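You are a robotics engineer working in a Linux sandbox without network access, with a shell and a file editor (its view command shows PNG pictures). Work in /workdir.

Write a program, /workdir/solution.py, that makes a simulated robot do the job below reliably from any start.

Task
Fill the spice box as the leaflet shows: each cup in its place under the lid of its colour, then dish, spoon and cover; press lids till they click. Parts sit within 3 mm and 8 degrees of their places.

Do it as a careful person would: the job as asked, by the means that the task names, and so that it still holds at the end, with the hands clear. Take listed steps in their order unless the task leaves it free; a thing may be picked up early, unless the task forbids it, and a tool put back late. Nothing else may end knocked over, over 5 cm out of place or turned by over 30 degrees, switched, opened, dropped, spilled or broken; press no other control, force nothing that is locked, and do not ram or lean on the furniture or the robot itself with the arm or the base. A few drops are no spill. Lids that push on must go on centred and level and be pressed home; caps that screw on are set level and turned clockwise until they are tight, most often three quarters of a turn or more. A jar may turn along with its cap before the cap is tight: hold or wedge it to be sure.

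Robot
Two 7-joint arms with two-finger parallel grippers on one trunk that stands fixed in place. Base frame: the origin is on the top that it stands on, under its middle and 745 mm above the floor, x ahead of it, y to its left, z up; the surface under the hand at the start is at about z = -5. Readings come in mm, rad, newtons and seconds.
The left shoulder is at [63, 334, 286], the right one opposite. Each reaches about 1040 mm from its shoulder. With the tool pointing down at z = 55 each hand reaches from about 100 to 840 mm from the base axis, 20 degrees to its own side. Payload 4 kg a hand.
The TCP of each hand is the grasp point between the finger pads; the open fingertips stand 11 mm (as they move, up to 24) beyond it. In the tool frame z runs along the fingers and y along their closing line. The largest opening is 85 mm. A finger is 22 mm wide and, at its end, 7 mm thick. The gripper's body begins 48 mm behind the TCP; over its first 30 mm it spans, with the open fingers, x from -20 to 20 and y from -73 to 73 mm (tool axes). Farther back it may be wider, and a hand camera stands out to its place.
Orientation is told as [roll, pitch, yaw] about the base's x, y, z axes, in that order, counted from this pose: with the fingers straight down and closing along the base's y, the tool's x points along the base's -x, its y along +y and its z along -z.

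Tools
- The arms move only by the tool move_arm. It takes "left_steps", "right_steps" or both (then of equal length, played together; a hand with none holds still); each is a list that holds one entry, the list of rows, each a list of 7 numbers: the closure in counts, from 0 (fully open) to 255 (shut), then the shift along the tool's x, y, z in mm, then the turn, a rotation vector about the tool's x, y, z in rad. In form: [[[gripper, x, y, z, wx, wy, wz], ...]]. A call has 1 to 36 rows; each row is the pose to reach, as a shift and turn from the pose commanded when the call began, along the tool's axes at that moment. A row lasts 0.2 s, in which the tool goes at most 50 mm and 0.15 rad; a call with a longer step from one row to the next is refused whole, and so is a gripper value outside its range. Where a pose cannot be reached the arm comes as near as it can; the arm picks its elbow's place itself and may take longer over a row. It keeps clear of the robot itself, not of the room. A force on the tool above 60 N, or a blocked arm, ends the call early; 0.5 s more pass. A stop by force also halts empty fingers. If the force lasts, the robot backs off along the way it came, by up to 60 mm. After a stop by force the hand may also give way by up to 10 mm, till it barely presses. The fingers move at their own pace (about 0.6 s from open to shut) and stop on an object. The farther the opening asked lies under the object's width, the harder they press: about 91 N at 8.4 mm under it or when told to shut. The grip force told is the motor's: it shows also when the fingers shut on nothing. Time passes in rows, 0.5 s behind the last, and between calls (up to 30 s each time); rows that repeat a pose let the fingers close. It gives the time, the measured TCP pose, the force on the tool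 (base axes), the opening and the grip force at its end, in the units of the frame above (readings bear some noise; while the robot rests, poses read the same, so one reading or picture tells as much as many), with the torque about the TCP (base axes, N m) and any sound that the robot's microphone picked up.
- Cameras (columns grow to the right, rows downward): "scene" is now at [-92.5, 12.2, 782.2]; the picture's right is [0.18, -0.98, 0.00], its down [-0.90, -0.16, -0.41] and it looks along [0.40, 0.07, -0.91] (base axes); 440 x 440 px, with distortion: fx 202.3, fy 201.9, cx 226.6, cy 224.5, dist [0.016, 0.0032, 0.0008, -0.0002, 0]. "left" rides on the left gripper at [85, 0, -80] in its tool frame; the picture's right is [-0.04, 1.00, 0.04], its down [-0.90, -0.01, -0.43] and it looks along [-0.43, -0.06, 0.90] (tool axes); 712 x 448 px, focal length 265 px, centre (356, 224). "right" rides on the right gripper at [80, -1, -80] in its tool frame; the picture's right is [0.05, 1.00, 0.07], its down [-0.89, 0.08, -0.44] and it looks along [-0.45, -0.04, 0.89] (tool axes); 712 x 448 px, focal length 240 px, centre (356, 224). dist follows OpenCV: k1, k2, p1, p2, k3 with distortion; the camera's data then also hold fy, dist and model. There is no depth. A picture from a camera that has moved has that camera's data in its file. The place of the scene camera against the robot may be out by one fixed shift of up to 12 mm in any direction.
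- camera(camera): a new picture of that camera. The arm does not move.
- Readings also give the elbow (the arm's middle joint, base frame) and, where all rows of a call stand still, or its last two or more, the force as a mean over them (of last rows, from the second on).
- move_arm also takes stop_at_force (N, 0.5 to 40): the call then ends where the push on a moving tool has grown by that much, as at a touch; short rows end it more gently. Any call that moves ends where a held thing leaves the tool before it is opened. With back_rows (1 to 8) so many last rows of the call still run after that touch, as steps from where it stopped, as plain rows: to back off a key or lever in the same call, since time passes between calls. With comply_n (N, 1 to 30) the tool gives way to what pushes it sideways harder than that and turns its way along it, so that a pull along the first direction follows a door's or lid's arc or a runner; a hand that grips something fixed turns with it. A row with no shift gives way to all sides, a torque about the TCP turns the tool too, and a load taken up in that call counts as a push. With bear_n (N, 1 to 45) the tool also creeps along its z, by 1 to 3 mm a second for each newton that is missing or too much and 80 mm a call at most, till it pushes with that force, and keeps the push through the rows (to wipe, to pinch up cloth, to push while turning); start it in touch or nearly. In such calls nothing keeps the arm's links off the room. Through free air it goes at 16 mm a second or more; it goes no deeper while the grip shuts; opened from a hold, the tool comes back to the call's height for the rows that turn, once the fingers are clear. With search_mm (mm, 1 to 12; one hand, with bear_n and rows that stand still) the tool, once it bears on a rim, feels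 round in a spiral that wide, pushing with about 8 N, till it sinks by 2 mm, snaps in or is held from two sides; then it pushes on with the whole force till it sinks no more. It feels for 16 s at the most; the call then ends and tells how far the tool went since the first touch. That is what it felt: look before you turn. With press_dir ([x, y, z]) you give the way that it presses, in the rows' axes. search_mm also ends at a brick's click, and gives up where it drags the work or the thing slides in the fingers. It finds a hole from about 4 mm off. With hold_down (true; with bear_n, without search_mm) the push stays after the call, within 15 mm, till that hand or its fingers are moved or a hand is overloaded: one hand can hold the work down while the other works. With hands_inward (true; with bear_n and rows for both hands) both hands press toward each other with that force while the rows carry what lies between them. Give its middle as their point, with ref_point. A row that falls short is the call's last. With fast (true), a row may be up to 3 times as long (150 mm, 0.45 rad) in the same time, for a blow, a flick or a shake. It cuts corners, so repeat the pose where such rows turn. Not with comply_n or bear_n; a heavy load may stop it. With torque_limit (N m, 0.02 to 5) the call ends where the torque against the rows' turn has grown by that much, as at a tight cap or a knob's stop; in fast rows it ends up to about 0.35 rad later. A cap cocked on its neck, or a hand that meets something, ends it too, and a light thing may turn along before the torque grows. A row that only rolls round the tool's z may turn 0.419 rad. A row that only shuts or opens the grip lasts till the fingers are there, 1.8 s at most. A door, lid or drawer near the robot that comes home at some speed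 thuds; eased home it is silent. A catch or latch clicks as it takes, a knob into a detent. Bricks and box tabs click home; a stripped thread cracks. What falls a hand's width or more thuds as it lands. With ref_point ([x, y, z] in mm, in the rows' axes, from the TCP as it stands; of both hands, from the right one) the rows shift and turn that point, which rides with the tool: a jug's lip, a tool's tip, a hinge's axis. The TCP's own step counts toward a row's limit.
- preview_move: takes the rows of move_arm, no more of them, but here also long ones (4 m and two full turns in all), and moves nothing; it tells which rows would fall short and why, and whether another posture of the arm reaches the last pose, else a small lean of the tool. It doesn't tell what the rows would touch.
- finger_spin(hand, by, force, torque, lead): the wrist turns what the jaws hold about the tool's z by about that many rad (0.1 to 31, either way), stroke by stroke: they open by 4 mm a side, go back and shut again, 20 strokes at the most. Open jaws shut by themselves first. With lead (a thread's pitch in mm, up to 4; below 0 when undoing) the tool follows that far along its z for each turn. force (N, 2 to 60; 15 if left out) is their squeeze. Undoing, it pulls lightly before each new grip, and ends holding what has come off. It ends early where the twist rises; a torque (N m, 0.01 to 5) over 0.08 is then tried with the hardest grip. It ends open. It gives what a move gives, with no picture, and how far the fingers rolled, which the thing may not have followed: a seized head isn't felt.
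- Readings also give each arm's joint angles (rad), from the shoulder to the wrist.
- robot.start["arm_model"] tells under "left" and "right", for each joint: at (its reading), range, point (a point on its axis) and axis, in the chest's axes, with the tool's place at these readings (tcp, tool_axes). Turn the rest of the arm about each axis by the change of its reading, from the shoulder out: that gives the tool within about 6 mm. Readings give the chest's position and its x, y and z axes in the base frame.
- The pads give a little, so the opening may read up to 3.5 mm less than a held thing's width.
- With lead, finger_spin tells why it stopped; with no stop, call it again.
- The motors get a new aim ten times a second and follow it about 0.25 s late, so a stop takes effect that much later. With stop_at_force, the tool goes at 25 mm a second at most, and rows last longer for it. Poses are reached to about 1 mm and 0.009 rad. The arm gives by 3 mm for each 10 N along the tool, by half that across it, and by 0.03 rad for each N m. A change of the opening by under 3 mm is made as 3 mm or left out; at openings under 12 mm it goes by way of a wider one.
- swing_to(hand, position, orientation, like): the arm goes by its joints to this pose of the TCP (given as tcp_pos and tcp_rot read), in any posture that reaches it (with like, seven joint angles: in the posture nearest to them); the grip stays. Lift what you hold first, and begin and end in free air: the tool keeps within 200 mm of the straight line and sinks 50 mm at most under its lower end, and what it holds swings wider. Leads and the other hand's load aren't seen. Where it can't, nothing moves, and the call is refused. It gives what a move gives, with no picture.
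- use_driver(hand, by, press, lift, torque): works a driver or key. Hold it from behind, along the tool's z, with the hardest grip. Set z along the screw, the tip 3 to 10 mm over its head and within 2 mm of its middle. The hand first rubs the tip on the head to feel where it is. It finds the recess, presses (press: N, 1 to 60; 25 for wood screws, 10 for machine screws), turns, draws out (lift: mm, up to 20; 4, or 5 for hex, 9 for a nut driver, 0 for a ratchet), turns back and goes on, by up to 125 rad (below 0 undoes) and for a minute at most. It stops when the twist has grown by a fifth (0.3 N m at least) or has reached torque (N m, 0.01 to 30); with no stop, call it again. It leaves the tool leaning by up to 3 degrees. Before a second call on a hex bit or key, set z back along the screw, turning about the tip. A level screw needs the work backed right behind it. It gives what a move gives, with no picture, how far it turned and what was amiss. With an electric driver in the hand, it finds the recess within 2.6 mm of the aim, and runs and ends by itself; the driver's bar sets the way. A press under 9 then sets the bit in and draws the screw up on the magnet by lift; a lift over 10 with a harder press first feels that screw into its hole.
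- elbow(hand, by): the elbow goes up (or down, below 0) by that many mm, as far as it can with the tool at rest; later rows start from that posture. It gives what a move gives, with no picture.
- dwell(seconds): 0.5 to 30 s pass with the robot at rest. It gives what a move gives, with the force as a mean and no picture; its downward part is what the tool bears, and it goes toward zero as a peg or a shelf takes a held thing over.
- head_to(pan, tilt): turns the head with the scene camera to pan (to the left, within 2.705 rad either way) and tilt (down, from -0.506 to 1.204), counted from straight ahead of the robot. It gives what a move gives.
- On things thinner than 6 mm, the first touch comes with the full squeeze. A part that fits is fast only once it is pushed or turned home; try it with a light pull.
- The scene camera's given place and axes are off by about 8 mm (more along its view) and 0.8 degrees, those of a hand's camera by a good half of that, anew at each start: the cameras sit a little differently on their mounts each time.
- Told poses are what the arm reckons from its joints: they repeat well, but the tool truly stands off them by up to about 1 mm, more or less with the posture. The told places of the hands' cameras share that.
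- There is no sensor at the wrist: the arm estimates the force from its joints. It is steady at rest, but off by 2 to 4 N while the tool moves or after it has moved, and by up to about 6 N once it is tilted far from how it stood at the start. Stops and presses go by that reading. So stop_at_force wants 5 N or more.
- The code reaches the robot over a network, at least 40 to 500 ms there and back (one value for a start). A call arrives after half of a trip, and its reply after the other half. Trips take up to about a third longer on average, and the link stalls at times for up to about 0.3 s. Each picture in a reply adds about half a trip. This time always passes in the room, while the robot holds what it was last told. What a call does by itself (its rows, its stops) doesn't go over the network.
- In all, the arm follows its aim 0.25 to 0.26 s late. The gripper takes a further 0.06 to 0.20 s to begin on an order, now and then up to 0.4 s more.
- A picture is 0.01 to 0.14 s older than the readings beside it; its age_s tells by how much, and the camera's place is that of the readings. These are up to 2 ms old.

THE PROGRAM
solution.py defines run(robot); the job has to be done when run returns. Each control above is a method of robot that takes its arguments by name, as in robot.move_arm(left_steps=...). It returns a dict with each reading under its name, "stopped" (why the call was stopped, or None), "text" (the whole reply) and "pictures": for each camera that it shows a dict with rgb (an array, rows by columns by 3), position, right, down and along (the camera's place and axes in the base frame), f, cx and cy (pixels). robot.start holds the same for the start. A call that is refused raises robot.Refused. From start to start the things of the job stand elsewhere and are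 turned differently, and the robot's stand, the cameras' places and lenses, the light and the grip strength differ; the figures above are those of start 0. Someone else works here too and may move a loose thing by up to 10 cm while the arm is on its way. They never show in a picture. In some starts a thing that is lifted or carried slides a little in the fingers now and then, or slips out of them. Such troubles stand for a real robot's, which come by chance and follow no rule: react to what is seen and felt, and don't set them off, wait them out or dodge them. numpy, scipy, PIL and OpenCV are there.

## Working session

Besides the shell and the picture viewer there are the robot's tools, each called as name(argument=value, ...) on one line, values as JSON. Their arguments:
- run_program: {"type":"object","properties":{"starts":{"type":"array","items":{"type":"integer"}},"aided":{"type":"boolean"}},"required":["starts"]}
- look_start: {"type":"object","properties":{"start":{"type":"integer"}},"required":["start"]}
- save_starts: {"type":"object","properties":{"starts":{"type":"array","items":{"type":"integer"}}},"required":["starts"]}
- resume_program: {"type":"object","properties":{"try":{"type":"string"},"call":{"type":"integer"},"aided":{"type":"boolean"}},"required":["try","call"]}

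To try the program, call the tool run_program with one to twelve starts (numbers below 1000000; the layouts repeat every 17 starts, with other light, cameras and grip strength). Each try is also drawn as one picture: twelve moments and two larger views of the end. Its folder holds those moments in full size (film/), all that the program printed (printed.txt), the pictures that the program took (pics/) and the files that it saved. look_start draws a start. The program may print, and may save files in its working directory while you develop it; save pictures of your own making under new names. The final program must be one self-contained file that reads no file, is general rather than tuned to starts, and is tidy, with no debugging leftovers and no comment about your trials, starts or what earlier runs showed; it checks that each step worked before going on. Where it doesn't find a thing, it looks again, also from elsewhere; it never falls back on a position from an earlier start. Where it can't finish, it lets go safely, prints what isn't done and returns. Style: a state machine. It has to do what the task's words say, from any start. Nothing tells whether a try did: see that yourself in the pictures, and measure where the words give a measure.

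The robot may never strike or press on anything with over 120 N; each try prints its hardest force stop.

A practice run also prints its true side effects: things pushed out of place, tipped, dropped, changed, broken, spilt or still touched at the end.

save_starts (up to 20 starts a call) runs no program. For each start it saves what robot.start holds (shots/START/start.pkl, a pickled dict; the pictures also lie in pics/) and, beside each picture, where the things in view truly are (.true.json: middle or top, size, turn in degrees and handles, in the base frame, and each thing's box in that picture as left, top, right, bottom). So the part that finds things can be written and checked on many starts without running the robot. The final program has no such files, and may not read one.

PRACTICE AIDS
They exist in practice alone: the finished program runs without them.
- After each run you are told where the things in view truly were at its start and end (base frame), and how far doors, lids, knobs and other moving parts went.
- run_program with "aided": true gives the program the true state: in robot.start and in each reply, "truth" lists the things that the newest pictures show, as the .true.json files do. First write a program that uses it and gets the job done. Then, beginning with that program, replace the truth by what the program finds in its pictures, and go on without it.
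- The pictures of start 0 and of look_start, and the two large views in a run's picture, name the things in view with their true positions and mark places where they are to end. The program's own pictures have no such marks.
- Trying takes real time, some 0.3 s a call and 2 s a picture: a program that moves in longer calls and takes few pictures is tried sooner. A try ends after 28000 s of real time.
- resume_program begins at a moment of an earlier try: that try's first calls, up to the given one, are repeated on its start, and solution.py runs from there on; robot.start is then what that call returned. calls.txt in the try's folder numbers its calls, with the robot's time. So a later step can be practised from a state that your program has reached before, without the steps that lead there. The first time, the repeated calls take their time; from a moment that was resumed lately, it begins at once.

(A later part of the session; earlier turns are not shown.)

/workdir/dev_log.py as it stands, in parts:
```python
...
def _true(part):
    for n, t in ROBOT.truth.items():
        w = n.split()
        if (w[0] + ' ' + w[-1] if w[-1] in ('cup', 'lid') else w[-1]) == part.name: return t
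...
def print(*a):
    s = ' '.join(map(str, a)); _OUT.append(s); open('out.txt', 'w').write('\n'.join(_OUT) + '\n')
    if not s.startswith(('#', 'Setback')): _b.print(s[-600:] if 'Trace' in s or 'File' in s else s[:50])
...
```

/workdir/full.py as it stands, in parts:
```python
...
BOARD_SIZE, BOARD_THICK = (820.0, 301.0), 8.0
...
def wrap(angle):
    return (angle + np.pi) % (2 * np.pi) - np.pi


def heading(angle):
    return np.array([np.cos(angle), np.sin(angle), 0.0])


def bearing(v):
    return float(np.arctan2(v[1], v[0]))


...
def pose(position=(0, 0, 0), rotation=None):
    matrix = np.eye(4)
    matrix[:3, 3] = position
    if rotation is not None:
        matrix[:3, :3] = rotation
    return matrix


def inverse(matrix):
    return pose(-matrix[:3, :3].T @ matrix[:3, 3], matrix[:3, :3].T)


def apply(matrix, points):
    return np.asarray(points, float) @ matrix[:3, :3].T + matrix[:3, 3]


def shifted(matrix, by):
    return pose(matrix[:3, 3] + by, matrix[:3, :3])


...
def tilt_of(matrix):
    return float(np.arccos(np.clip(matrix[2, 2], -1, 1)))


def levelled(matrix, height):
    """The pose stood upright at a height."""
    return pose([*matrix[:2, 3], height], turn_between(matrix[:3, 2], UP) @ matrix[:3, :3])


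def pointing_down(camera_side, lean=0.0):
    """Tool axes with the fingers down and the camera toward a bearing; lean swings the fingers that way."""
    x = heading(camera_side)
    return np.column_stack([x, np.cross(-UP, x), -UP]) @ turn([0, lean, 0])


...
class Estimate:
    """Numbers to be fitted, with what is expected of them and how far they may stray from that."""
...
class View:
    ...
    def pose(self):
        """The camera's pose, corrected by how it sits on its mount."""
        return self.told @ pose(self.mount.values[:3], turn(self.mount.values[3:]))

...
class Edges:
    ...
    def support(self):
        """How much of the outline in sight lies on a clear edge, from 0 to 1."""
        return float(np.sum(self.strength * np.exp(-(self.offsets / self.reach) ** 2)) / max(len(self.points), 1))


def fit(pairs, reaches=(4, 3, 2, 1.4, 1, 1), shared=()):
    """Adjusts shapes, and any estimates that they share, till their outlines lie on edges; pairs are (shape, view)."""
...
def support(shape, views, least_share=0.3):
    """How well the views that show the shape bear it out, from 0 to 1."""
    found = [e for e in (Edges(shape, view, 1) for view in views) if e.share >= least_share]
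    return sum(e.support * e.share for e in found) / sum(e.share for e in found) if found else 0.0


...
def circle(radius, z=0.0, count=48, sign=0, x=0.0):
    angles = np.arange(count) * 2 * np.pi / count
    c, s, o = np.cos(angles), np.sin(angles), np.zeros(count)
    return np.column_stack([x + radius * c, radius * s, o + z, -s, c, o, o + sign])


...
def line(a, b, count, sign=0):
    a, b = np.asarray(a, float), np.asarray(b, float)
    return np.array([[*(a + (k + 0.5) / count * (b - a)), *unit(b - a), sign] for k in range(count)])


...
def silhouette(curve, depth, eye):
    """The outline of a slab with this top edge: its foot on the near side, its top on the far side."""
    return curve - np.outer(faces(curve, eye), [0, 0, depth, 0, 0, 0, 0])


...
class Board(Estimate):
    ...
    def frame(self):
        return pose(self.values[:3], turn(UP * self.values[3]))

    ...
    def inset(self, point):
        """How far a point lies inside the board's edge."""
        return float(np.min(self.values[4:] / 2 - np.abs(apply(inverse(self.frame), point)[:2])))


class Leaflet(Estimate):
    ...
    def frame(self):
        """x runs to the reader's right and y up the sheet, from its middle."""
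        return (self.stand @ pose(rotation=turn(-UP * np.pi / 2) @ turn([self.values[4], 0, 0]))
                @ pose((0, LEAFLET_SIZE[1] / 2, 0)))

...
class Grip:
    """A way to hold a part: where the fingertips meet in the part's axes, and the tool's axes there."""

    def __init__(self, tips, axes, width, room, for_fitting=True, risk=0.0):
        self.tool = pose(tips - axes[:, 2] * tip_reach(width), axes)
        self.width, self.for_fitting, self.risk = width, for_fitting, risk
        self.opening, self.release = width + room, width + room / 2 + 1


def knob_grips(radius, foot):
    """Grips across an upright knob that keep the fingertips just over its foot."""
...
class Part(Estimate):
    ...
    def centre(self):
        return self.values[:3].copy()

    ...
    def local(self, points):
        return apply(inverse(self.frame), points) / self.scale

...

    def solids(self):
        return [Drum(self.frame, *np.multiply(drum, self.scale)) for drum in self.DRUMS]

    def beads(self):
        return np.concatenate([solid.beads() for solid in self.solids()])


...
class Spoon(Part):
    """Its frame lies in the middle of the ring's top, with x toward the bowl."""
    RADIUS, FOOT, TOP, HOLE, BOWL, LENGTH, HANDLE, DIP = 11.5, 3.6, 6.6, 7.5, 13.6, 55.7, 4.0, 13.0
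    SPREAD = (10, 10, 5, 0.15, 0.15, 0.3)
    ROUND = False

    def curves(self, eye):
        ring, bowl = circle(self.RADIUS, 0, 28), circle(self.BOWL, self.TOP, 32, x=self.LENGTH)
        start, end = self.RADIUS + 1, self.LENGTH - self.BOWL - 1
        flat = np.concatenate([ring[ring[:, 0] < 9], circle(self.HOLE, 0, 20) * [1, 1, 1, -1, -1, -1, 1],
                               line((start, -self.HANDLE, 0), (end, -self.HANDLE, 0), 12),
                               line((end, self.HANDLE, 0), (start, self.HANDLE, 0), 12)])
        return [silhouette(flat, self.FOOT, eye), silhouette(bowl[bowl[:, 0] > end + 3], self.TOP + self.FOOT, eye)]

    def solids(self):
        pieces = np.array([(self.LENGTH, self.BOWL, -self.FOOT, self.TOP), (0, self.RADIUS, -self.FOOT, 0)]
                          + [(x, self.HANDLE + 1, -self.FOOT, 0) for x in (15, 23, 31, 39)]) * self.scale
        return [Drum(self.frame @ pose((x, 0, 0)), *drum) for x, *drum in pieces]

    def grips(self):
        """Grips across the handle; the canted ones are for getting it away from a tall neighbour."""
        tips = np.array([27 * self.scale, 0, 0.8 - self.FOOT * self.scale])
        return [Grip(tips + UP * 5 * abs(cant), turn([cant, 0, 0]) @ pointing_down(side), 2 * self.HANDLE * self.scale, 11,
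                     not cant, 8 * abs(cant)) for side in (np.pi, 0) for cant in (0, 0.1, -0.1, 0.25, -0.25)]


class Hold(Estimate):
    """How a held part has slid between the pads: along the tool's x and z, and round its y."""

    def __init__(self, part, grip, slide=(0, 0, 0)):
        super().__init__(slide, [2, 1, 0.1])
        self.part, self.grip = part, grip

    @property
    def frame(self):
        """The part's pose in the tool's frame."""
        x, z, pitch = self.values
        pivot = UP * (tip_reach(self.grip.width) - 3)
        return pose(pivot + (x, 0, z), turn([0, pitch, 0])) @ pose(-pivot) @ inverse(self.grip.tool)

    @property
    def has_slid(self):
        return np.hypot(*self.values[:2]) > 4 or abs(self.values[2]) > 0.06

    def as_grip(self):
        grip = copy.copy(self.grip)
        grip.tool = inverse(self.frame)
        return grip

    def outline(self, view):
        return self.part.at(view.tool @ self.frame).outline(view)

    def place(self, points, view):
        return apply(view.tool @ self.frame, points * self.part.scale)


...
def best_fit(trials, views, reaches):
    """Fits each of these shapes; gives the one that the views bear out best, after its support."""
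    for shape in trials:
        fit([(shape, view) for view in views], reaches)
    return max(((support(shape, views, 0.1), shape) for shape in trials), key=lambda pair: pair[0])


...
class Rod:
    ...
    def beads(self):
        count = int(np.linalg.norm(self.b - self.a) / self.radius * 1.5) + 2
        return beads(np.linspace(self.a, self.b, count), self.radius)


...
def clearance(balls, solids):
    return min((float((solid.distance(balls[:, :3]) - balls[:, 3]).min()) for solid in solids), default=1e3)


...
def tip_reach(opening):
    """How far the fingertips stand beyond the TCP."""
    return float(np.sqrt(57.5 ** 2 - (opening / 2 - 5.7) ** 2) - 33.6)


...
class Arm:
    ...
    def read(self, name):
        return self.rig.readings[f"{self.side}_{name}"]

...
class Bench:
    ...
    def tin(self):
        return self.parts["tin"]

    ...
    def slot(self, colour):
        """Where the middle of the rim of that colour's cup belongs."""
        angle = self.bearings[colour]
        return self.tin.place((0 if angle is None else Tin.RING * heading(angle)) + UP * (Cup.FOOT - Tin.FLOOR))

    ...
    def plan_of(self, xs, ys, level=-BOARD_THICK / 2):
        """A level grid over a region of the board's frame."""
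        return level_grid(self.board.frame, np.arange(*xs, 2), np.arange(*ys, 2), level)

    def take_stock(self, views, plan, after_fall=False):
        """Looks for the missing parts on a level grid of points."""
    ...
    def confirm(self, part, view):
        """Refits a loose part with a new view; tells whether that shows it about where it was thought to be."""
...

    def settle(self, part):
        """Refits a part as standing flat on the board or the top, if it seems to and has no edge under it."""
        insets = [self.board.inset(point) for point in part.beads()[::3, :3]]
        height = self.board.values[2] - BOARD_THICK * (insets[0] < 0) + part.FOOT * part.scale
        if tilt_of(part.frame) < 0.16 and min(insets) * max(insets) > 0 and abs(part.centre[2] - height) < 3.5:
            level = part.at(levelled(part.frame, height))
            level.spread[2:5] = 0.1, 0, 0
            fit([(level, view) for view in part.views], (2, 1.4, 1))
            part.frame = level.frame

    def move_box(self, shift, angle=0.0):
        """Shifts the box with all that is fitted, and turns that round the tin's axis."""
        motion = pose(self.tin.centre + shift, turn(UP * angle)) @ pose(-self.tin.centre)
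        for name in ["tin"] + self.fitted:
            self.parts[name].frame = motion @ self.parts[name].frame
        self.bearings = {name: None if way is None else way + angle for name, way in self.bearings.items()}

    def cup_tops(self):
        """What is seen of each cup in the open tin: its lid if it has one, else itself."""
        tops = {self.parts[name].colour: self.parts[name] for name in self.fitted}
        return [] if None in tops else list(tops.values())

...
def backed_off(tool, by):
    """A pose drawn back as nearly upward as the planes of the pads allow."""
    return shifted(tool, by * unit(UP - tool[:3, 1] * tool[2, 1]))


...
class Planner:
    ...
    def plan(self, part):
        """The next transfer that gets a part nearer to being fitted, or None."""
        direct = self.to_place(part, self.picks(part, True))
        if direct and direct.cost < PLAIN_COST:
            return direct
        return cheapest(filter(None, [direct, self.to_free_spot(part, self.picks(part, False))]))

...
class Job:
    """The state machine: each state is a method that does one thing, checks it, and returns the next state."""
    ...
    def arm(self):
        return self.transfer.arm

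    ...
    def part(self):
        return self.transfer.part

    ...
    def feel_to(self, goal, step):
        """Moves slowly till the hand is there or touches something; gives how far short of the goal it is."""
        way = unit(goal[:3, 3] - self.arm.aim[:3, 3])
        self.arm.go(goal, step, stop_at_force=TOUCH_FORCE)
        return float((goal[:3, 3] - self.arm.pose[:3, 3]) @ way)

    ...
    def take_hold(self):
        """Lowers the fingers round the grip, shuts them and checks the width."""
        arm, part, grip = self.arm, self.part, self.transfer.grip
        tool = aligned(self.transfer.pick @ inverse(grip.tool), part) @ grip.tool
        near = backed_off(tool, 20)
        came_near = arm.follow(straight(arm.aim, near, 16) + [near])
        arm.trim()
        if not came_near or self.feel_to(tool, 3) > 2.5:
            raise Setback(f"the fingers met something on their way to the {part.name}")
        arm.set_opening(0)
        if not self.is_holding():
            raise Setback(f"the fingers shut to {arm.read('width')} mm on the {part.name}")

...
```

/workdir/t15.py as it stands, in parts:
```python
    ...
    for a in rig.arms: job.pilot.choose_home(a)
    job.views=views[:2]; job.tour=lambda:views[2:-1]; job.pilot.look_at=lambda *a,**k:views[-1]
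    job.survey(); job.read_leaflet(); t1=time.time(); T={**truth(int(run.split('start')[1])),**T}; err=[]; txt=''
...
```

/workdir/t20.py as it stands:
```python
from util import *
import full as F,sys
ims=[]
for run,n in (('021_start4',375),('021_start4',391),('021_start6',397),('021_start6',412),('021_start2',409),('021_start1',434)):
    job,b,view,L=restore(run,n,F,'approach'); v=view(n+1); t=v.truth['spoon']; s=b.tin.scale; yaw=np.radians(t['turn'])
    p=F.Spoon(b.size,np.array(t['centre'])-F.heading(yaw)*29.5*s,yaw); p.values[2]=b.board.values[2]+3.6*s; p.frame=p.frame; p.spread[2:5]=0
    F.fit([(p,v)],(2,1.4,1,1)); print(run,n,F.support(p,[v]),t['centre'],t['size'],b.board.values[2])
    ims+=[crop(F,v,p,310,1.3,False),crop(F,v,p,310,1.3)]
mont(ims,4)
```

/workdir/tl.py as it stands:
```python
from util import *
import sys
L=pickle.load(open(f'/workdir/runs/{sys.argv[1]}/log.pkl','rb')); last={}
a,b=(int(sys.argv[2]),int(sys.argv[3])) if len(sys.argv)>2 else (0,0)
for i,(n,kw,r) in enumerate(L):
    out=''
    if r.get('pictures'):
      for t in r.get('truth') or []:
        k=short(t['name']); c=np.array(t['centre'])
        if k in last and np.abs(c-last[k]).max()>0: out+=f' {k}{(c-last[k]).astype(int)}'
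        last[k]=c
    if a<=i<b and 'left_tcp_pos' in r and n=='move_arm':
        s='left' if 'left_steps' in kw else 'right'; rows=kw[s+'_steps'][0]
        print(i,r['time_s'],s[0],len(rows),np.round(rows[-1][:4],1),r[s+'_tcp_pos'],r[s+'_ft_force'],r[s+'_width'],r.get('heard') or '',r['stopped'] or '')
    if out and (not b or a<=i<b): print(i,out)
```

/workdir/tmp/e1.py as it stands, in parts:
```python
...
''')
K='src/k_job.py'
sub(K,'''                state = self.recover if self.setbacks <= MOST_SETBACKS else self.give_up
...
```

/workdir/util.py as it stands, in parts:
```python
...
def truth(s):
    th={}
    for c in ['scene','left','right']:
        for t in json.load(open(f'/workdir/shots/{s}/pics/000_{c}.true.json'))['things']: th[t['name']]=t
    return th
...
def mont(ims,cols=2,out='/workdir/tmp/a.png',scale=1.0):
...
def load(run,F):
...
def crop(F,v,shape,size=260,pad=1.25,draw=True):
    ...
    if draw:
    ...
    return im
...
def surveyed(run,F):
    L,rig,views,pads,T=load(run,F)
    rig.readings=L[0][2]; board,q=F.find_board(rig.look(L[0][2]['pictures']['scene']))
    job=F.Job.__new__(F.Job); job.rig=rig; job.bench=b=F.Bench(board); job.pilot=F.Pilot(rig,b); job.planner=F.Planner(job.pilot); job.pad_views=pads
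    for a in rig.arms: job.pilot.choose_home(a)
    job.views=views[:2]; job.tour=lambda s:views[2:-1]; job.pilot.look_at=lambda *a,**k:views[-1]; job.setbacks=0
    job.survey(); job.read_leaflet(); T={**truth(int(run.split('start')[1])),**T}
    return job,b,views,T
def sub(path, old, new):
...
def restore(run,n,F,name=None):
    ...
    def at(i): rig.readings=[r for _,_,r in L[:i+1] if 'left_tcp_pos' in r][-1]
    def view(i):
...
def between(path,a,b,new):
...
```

View /workdir/tmp/a.png

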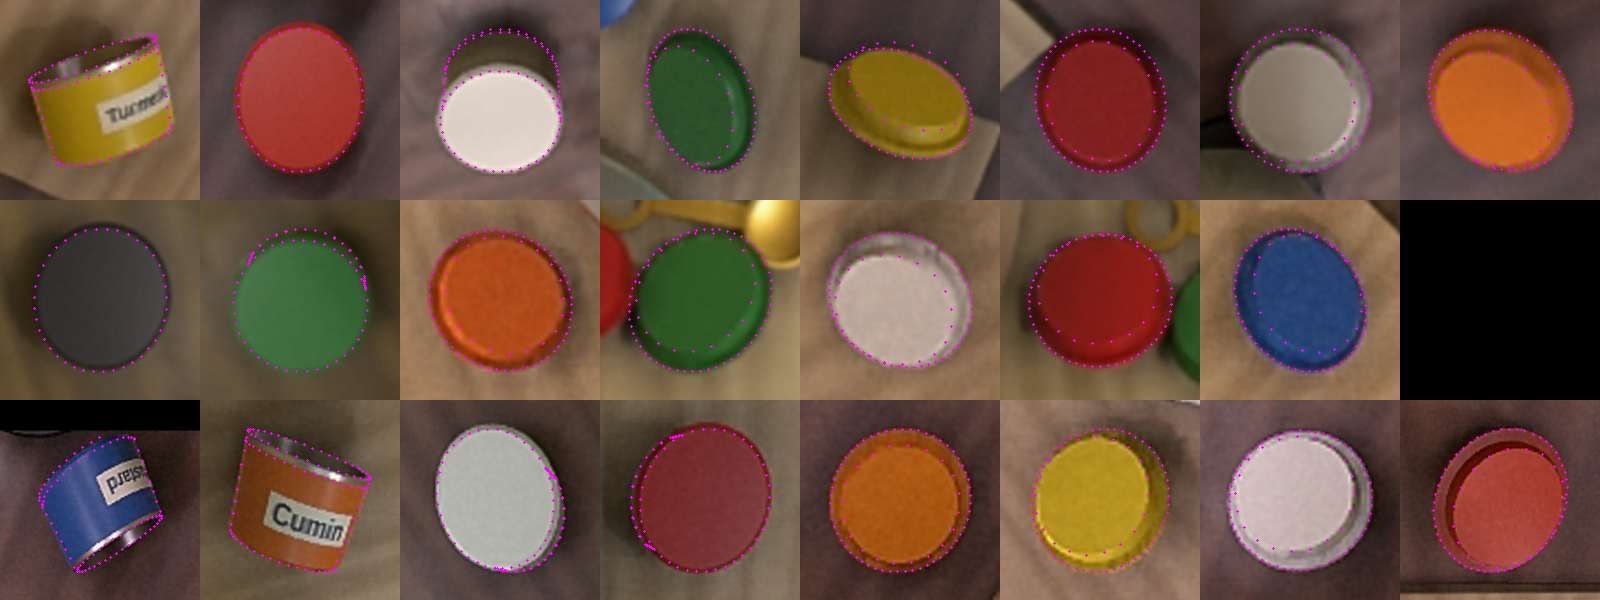

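```bash
cd /workdir && python -c "
from util import *
print(truth(0)['brass spice spoon'])"; sed -i "s/t\['turn'\]/t.get('yaw',t.get('turned'))/" t20.py; python t20.py
```

```text
{'name': 'brass spice spoon', 'centre': [266.0, 64.0, 8.0], 'size': [76.0, 25.0, 10.0], 'yaw': -93.0, 'tilt': 0, 'foot_top_z': [3.0, 12.0], 'box': [488, 10, 549, 39]}
021_start4 375 0.4634630373624715 [238.0, -63.0, 3.0] [77.0, 26.0, 10.0] -1.384971312951322
021_start4 391 0.442136045668004 [240.0, -62.0, 3.0] [77.0, 26.0, 10.0] -1.384971312951322
021_start6 397 0.6982879991635137 [242.0, -102.0, 10.0] [78.0, 26.0, 10.0] 5.566015491562865
021_start6 412 0.7016979540283939 [242.0, -102.0, 10.0] [78.0, 26.0, 10.0] 5.566015491562865
021_start2 409 0.34517405864189965 [221.0, -4.0, 7.0] [81.0, 27.0, 10.0] 2.3226654733419423
021_start1 434 0.32083956203721614 [227.0, 131.0, 13.0] [86.0, 29.0, 11.0] 7.24661360410019
```

View /workdir/tmp/a.png

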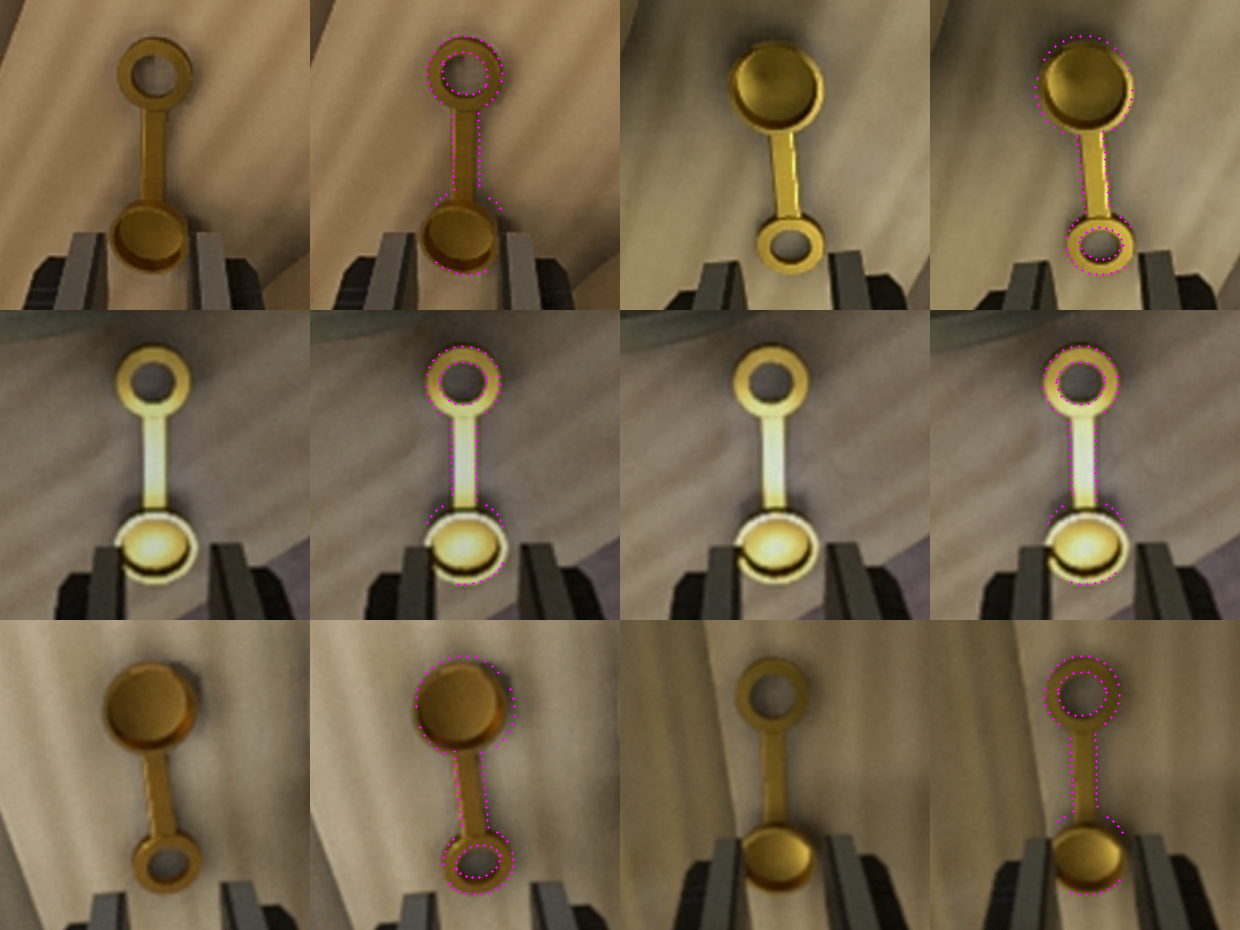

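```bash
cd /workdir && cat > t21.py <<'EOF'
from util import *
import full as F,sys
from full import *
def spoon_views():
    out=[]
    for run in ['021_start1','021_start2','021_start3','021_start4','021_start6','021_start8','019_start15']:
        SN=[s for s in pickle.load(open(f'runs/{run}/snap.pkl','rb')) if s['name']=='approach' and s['transfer'][0]=='Spoon']
        try: job,b,view,L=restore(run,SN[0]['n'],F,'approach')
        except Exception as e: print(run,e); continue
        for S in SN[:4]:
            v=view(S['n']+1); t=v.truth.get('spoon')
            if t: out.append((run,b,v,t))
    return out
if __name__=='__main__':
  V=spoon_views()
  M=Estimate([11.5,7.5,4,12.8,55.7,4,2,10.5,3.6,0],[1,1,1,1,2,3,2,2,0,1])
  class Sp(Spoon):
    def outline(s,view):
        eye=s.local(view.eye); R,H,W,B,Ln,T,D,I,Ft,Z=M.values
        ring,bowl=circle(R,0,28),circle(B,T,32,x=Ln); a,e=R+1,Ln-B-1
        cs=[silhouette(ring[ring[:,0]<9],Ft,eye),silhouette(circle(H,0,20)*[1,1,1,-1,-1,-1,1],Ft,eye),silhouette(np.concatenate([line((a,-W,0),(e,-W,0),12),line((e,W,0),(a,W,0),12)]),Ft,eye),silhouette(bowl[bowl[:,0]>e+3],D,eye),circle(I,T,24,x=Ln)]
        s.ref=M.values.copy()
        for k,c in enumerate(cs): c[:,2]+=1000*k
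        return np.concatenate(cs)
    def place(s,p,view=None):
        p=np.array(p,float); k=np.round(p[:,2]/1000); p[:,2]-=1000*k; r=s.ref; m=M.values
        p[k==0,:2]*=m[0]/r[0]; p[k==1,:2]*=m[1]/r[1]; p[k==2,1]*=m[2]/r[2]; p[(k<3)&(p[:,2]>-1),2]+=m[9]
        for j,i in ((3,3),(4,7)):
            q=p[k==j]; low=q[:,2]<r[5]-0.01; q[:,:2]=(q[:,:2]-[r[4],0])*m[i]/r[i]+[m[4],0]; q[:,2]=m[5]-low*m[6]; p[k==j]=q
        return apply(s.frame,p*s.scale)
  P=[]
  for run,b,v,t in V:
    s=b.tin.scale; yaw=np.radians(t['yaw']); p=Sp(b.size,np.array(t['centre'])-heading(yaw)*29*s,yaw); p.values[2]=b.board.values[2]+3.6*s; p.frame=p.frame; p.spread[:5]=1,1,0,0,0; P.append((p,v))
  for it in range(3):
    fit(P,(1.5,1.2,1,1,.8,.8),[M]); print(M.values.round(2),np.round([support(p,[v]) for p,v in P],2))
  mont([crop(F,v,p,250,1.3) for p,v in P[:15]],5)
EOF
python t21.py
```

```text
[11.44  7.17  3.48 13.33 56.63  3.73  1.8  11.23  3.6   0.48] [0.35 0.4  0.59 0.59 0.57 0.55 0.58 0.57 0.59 0.83 0.83 0.48 0.58 0.47]
[11.43  7.17  3.45 13.18 56.98  4.5   1.18 11.47  3.6   0.47] [0.37 0.4  0.62 0.62 0.55 0.54 0.58 0.56 0.58 0.83 0.83 0.47 0.53 0.49]
[11.44  7.15  3.46 12.45 56.43  6.22  2.2  12.04  3.6   0.38] [0.4  0.34 0.66 0.67 0.54 0.55 0.58 0.57 0.58 0.74 0.75 0.43 0.57 0.49]
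```

View /workdir/tmp/a.png

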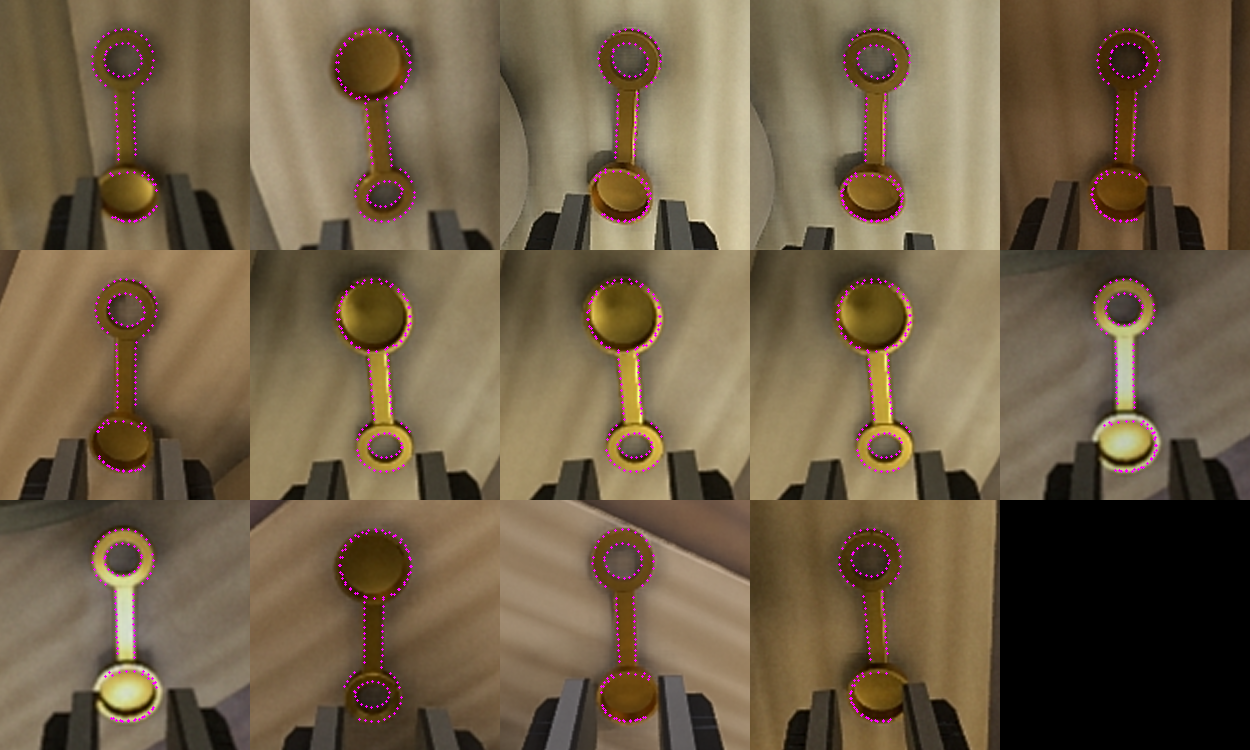

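```bash
cd /workdir && python - <<'EOF'
from util import *
D='src/d_shapes.py'
sub(D,'= 11.5, 3.6, 6.6, 7.5, 13.6, 55.7, 4.0, 13.0','= 11.5, 4.0, 6.0, 7.2, 13.4, 56.3, 4.0, 13.0')
between(D,'''        ring, bowl = circle(self.RADIUS, 0, 28)''','''    def solids(self):
        pieces''','''        ring, bowl = circle(self.RADIUS, 0, 28), circle(self.BOWL, self.TOP - 2, 32, x=self.LENGTH)
        start, end, edge = self.RADIUS + 1, self.LENGTH - self.BOWL - 1, self.HANDLE - 0.3
        flat = np.concatenate([ring[ring[:, 0] < 9], circle(self.HOLE, 0, 20) * [1, 1, 1, -1, -1, -1, 1],
                               line((start, -edge, 0), (end, -edge, 0), 12), line((end, edge, 0), (start, edge, 0), 12)])
        return [silhouette(flat, self.FOOT - 0.7, eye), silhouette(bowl[bowl[:, 0] > end + 3], 2, eye)]

''')
between(D,'''        """Grips across the handle; the canted''','''

class Hold''','''        """Grips across the handle; and across the bowl, for getting it away from a tall neighbour."""
        handle, bowl = np.array([(27, 0, 0.8 - self.FOOT), (self.LENGTH, 0, 0.5)]) * self.scale
        return ([Grip(handle, pointing_down(side), 2 * self.HANDLE * self.scale, 11, sink=5) for side in (np.pi, 0)]
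                + [Grip(bowl, pointing_down(k * np.pi / 6), 2 * self.BOWL * self.scale, 11, False, 1, sink=2)
                   for k in range(12)])
''')
between(D,'''    """A way to hold a part:''','''        self.opening, self.release''','''    """A way to hold a part: where the fingertips meet in the part's axes, and the tool's axes there.

    On a flat part the fingers feel for what lies under them, by up to sink beyond that pose.
    """

    def __init__(self, tips, axes, width, room, for_fitting=True, risk=0.0, sink=0.0):
        self.tool = pose(tips - axes[:, 2] * tip_reach(width), axes)
        self.width, self.for_fitting, self.risk, self.sink = width, for_fitting, risk, sink
''')
sub('src/k_job.py','self.feel_to(tool, 3) > 2.5:','self.feel_to(backed_off(tool, -grip.sink), 2 if grip.sink else 3) > grip.sink + 2.5:')
between('src/h_bench.py','    def settle(self','    def move_box','''    def settle(self, part):
        """Refits a part as standing flat on the board or the top, unless it has an edge or another part under it."""
        height = self.board.values[2] - BOARD_THICK * (self.board.inset(part.middle) < 0) + part.FOOT * part.scale
        sight = part.centre - np.mean([view.eye for view in part.views], axis=0)
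        level = part.at(levelled(shifted(part.frame, sight * (height - part.centre[2]) / sight[2]), height))
        level.spread[2:5] = 0.1, 0, 0
        quality, _ = best_fit([level], part.views, (3, 2, 1.4, 1))
        insets = [self.board.inset(point) for point in level.beads()[::3, :3]]
        others = [solid for known in self.parts.values() if known is not part for solid in known.solids()]
        if (not part.is_toppled and min(insets) * max(insets) > 0 and clearance(level.beads(), others) > -2.5
                and quality > 0.6 * support(part, part.views, 0.1)):
            part.frame = level.frame

''')
sub('t15.py',"job.tour=lambda:views[2:-1]","job.tour=lambda s:views[2:-1]")
EOF
sh build.sh; cat > t22.py <<'EOF'
from util import *
import full as F,sys
from full import *
np.set_printoptions(precision=1)
for run in ['021_start1','021_start2','021_start3','021_start4','021_start6','021_start8']:
    SN=pickle.load(open(f'runs/{run}/snap.pkl','rb')); A=[s for s in SN if s['name']=='approach' and s['transfer'][0]=='Spoon']
    job,b,view,L=restore(run,A[0]['n'],F,'approach'); out=''
    def err(p,t): return f"{p.place([29,0,1])-t['centre']} {np.degrees(tilt_of(p.frame)):.0f} {np.degrees(wrap(bearing(p.frame[:3,0])-np.radians(t['yaw']))):.0f} {support(p,p.views):.2f} | "
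    for S in A[:3]:
        v=view(S['n']+1); p=b.parts['spoon']; p.frame=S['transfer'][2]; p.views=[]
        out+=err(p,v.truth['spoon']) if b.confirm(p,v) else 'no | '
    tr=job.planner.plan(p); out+=f' plan {tr and (tr.arm.side,round(tr.grip.width),round(tr.cost))} '
    for S in [s for s in SN if s['name']=='search' and s['n']>A[0]['n']][:3]:
        b.parts.pop('spoon',0); v1=view(S['n']+1); v2=view(v1.i+1); t=v1.truth.get('spoon') or v2.truth['spoon']; x,y,_=apply(inverse(b.board.frame),t['centre'])
        b.take_stock([v1,v2],b.plan_of((x-230,x+230),(y-230,y+230)),True); out+='S '+(err(b.parts['spoon'],t) if 'spoon' in b.parts else 'none ')
    print(run,out)
EOF
python t22.py > tmp/o1 2>&1 & python t15.py 013_start4 013_start6 013_start7 013_start20 014_start0 014_start1 014_start5 014_start8 014_start13 014_start33 > tmp/o2 2>&1; wait; cat tmp/o1 tmp/o2
```

```text
021_start1 [ 1.1 -0.3 -0.4] 0 1 0.37 |  plan ('right', 9, 5) 
021_start2 [-0.1  0.1  0.3] 0 -1 0.38 | [-0.  -0.5  0.3] 0 -0 0.57 | [ 0.6 -0.1  0.3] 0 -1 0.61 |  plan ('right', 27, 10) S [-0.  -0.5  0.3] 0 -1 0.55 | S [-0.3 -0.5  0.3] 0 -1 0.55 | S [ 0.3 -0.6  0.3] 0 -1 0.42 | 
021_start3 [-0.2  0.6  0.4] 0 1 0.56 |  plan ('left', 9, 6) 
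021_start4 [-0.6 -0.3  0.4] 0 1 0.53 | [-0.2  0.7  0.4] 0 2 0.46 | [-1.   1.2  0.4] 0 -0 0.54 |  plan ('right', 8, 5) S [-0.9 -0.6  0.4] 0 1 0.54 | S [-0.5 -0.5  0.4] 0 1 0.46 | S [-0.9 -0.6  0.3] 0 1 0.61 | 
021_start6 [-0.6  0.1  0.4] 0 0 0.77 | [-0.4  0.2  0.4] 0 -0 0.78 | [ 0.9 -0.9  0.4] 0 -0 0.56 |  plan ('right', 8, 5) S [ 1.  -0.1  0.4] 0 -1 0.45 | S [ 1.1 -0.6  0.3] 0 -0 0.48 | 
021_start8 [ 0.2 -0.7 -1.7] 0 -0 0.55 |  plan ('left', 8, 5) 
013_start4 [297. 799.] 26 12 [0.5 0.5 0.8]  yellow lid [-0.5  1.6  2.1] red lid [-1.2  2.   3. ] blue lid [-0.6  1.1  2.9] |  r(2) l(5) r(5) lR1.6(6) lR1.6(7) r(4) l(5)
013_start6 [296. 853.] 23 11 [0.3 0.2 0.7]  |  l(2) l(5) r(5) l(4) r(5) rR3.2(10) l(5)
013_start7 [297. 822.] 22 14 [0.6 0.3 0.7]  |  l(2) r(5) r(5) l(4) r(5) r(4) l(5)
013_start20 [307. 851.] 22 13 [0.2 0.4 0.6]  |  r(2) r(6) l(6) l(5) r(5) l(5) r(5)
014_start0 [307. 842.] 24 14 [0.3 0.5 0.5]  |  rR1.6(8) l(6) r(6) l(5) r(5) l(5) rR1.6(5)
014_start1 [297. 793.] 25 10 [0.2 0.2 0.5]  |  r(2) l(5) rR4.4(13) r(5) l(4) lR3.2(10) l(5)
014_start5 [299. 816.] 25 11 [0.3 0.5 0.9]  yellow cup [-0.2  2.5 -1.2] green cup [-1.2  1.  -2.9] blue cup [-0.6  2.6 -1. ] orange cup [-1.3  2.5 -2.8] |  l(2) r(6) l(7) l(5) r(8) r(6) r(6)
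014_start8 [296. 820.] 23 10 [0.7 0.6 0.4]  |  r(4) l(5) r(5) r(5) l(4) lR1.6(6) l(5)
014_start13 [297. 803.] 25 15 [0.2 0.5 0.3]  |  rR1.6(7) l(6) r(6) l(6) l(5) rR1.6(6) l(5)
014_start33 [307. 822.] 24 9 [0.3 0.9 0.4]  |  l(2) l(5) l(5) l(5) l(5) l(5) lR3.2(9)
```

```bash
cd /workdir && head -12 runs/021_start2/out.txt | cut -c1-150; python tl.py 021_start2 48 60; grep -B2 -A22 "Setback in carry" runs/021_start8/out.txt | cut -c1-140;  grep -B2 -A10 "Setback in carry" runs/021_start4/out.txt | cut -c1-140
```

```text
#1 95s survey s 0.998 n 18
#48 95s choose yellow cup right risk 0.0 w 49.9 drop 0 cost 2.4 
#48 126s approach err[0.  0.3 0.4] tilt 0/0 sup 0.59
#51 132s grasp width 0.0 f 45.6
Setback in grasp: the fingers shut to 0.0 mm on the yellow cup
#54 138s recover 
#57 138s choose 
#57 172s search s 0.998 n 18
#71 172s choose yellow cup right risk 3.2 w 49.9 drop 0 cost 17.2 RELAY
#71 198s approach err[-0.2  0.5  0.3] tilt 0/0 sup 0.47
#79 207s grasp width 50.1 f 56.1
#85 212s sight hold [-1.   0.7 -0.6] q 0.60 held err[0.6 1.  0.1] tilt 1/0 tin err[-0.4  0.   0.7] tilt 0/0
50 125.8 r 24 [ 72.  693.3 112.4  73. ] [10.7, 183.0, 94.6] [0.2, -1.1, 0.8] 61.2  
52 128.3 r 5 [72.  -0.5 -0.6 39.7] [10.7, 181.5, 54.8] [0.8, -0.4, -0.1] 61.2  
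53 130.8 r 8 [72.  -0.   0.8 19.9] [11.6, 183.3, 35.0] [-0.8, -2.1, 0.3] 61.2  
54 132.4 r 2 [255.   0.   0.   0.] [11.3, 182.8, 35.1] [-1.1, -1.5, 0.1] 0.0  
56 135.2 r 2 [237.   0.   0.   0.] [11.4, 182.8, 35.1] [-1.1, -1.5, 0.1] 6.0  
57 137.7 r 8 [237.    0.   -0.  -76.6] [11.7, 182.4, 112.1] [0.2, -2.1, -1.2] 6.0  
59 143.2 r 20 [ 237.  -526.6 -216.8 -116.5] [410.9, -223.1, 228.7] [-0.7, -0.6, -1.3] 6.0  
#111 254s approach err[-0.1  0.  -0.2] tilt 1/0 sup 0.64
#114 262s grasp width 50.4 f 84.4
Setback in carry: the right arm was stopped on its way: stopped in row 9 (right hand): the held thing left the tool; the commanded pose is n
#120 267s recover 
#122 267s choose 
#122 286s search s 1.012 n 18
#132 286s choose white cup left risk 0.0 w 50.6 drop 14 cost 7.7 
#132 299s approach err[-1.3  0.3 -1.5] tilt 0/0 sup 0.78
#136 307s grasp width 50.4 f 83.9
#142 311s sight hold [ 0.7 -2.1  0. ] q 0.56 held err[-0.2 -1.2  0.9] tilt 0/0 tin err[-0.2 -0.2  0.2] tilt 0/0
#144 318s set_down dz [-0.2 -0.4 17.3] F [-0.6, 2.2, 3.5] 
#147 322s inspect err[-0.5 -1.  -0.5] tilt 0/0 sup 0.00 off [0.2 1.  0. ]
#148 322s choose blue cup left risk 0.0 w 50.6 drop 14 cost 5.7 
#148 329s approach err[-1.3  0.1 -1.5] tilt 0/0 sup 0.73
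#151 336s grasp width 50.4 f 83.3
#157 340s sight hold [ 0.3 -2.  -0.4] q 0.79 held err[-0.3  0.3  0.3] tilt 0/0 tin err[-2.   0.1  0.5] tilt 0/0
#159 347s set_down dz [ 0.4  0.5 16.9] F [-1.7, 2.5, 1.3] 
#162 351s inspect err[-0.4  0.5 -0.3] tilt 0/0 sup 0.00 off [-0.3  0.6  0. ]
#163 351s choose orange cup left risk 1.6 w 50.6 drop 0 cost 23.2 RELAY
#163 358s approach err[-1.3  0.2 -1.4] tilt 0/0 sup 0.64
#166 366s grasp width 50.4 f 83.6
#172 369s sight hold [ 0.2 -0.5 -0.6] q 0.72 held err[-0.8 -0.3  0.2] tilt 1/0 tin err[-0.8 -0.   0.6] tilt 0/0
#174 377s set_down dz [ 0.5 -0.2  1.7] F [-1.2, -0.1, -0.6] 
#177 381s choose orange cup left risk 1.6 w 50.6 drop 0 cost 11.4 RELAY
#177 388s approach err[-1.4  0.3 -1.5] tilt 0/0 sup 0.71
#295 657s approach err[-1.   0.6  1.1] tilt 0/0 sup 0.68
#298 665s grasp width 14.1 f 51.7
Setback in carry: the right arm was stopped on its way: stopped in row 8 (right hand): the held thing left the tool; the commanded pose is n
#304 671s recover 
#306 671s choose 
#306 680s search s 0.949 n 18
#312 680s choose orange lid right risk 0.0 w 14.2 drop 0 cost 2.7 
#312 689s approach err[-1.2  0.6  0.6] tilt 1/0 sup 0.71
#315 697s grasp width 14.1 f 52.0
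#321 700s sight hold [ 0.1  0.5 -1.3] q 0.58 held err[-0.7 -0.8 -0.3] tilt 1/1 tin err[-0.8 -0.2  0.9] tilt 0/0
#323 711s press dz [0.1 0.7 0.7] F [0.1, 1.2, 4.4] snap
#329 715s inspect err[-1.  -0.2 -0.1] tilt 0/0 sup 0.00 off [-0.6  0.3  0. ]
#330 715s choose black lid left risk 1.4 w 14.2 drop 0 cost 6.5 
```

```bash
cd /workdir && cat >> dev_log.py <<'EOF'
_mc = Job.measure_cups
def _mc2(self):
    r = _mc(self); b = self.bench; t0 = _true(b.tin)
    if t0: print('# true_off', ' '.join(str(round(float(np.linalg.norm((np.array(_true(p)['centre']) - t0['centre'] - b.slot(p.colour) + b.tin.centre)[:2])), 1)) for p in b.cup_tops()))
    return r
_mc2.__name__ = 'measure_cups'; Job.measure_cups = _mc2
EOF
cat full.py dev_log.py > solution.py; cat > sm.sh <<'EOF'
for d in runs/$1_start*; do echo "== ${d#runs/} relays $(grep -c RELAY $d/out.txt) nudges $(grep -c 's nudge' $d/out.txt) $(grep true_off $d/out.txt | tail -1) max $(grep 's measure_cups' $d/out.txt | tail -1 | python3 -c "
import sys,re,math
print(max([round(math.hypot(*map(float,m.split())),1) for m in re.findall(r'\[(.*?)\]',sys.stdin.read())] or [-1]))")"; grep -E "Setback|Trace|Error|REFUSED|dbg" $d/out.txt | sed 's/Setback in //; s/was stopped on its way: stopped in row//; s/; the commanded.*//' | cut -c1-120 | uniq -c | head -${2:-7}; done
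EOF
```

```text
(no output)
```

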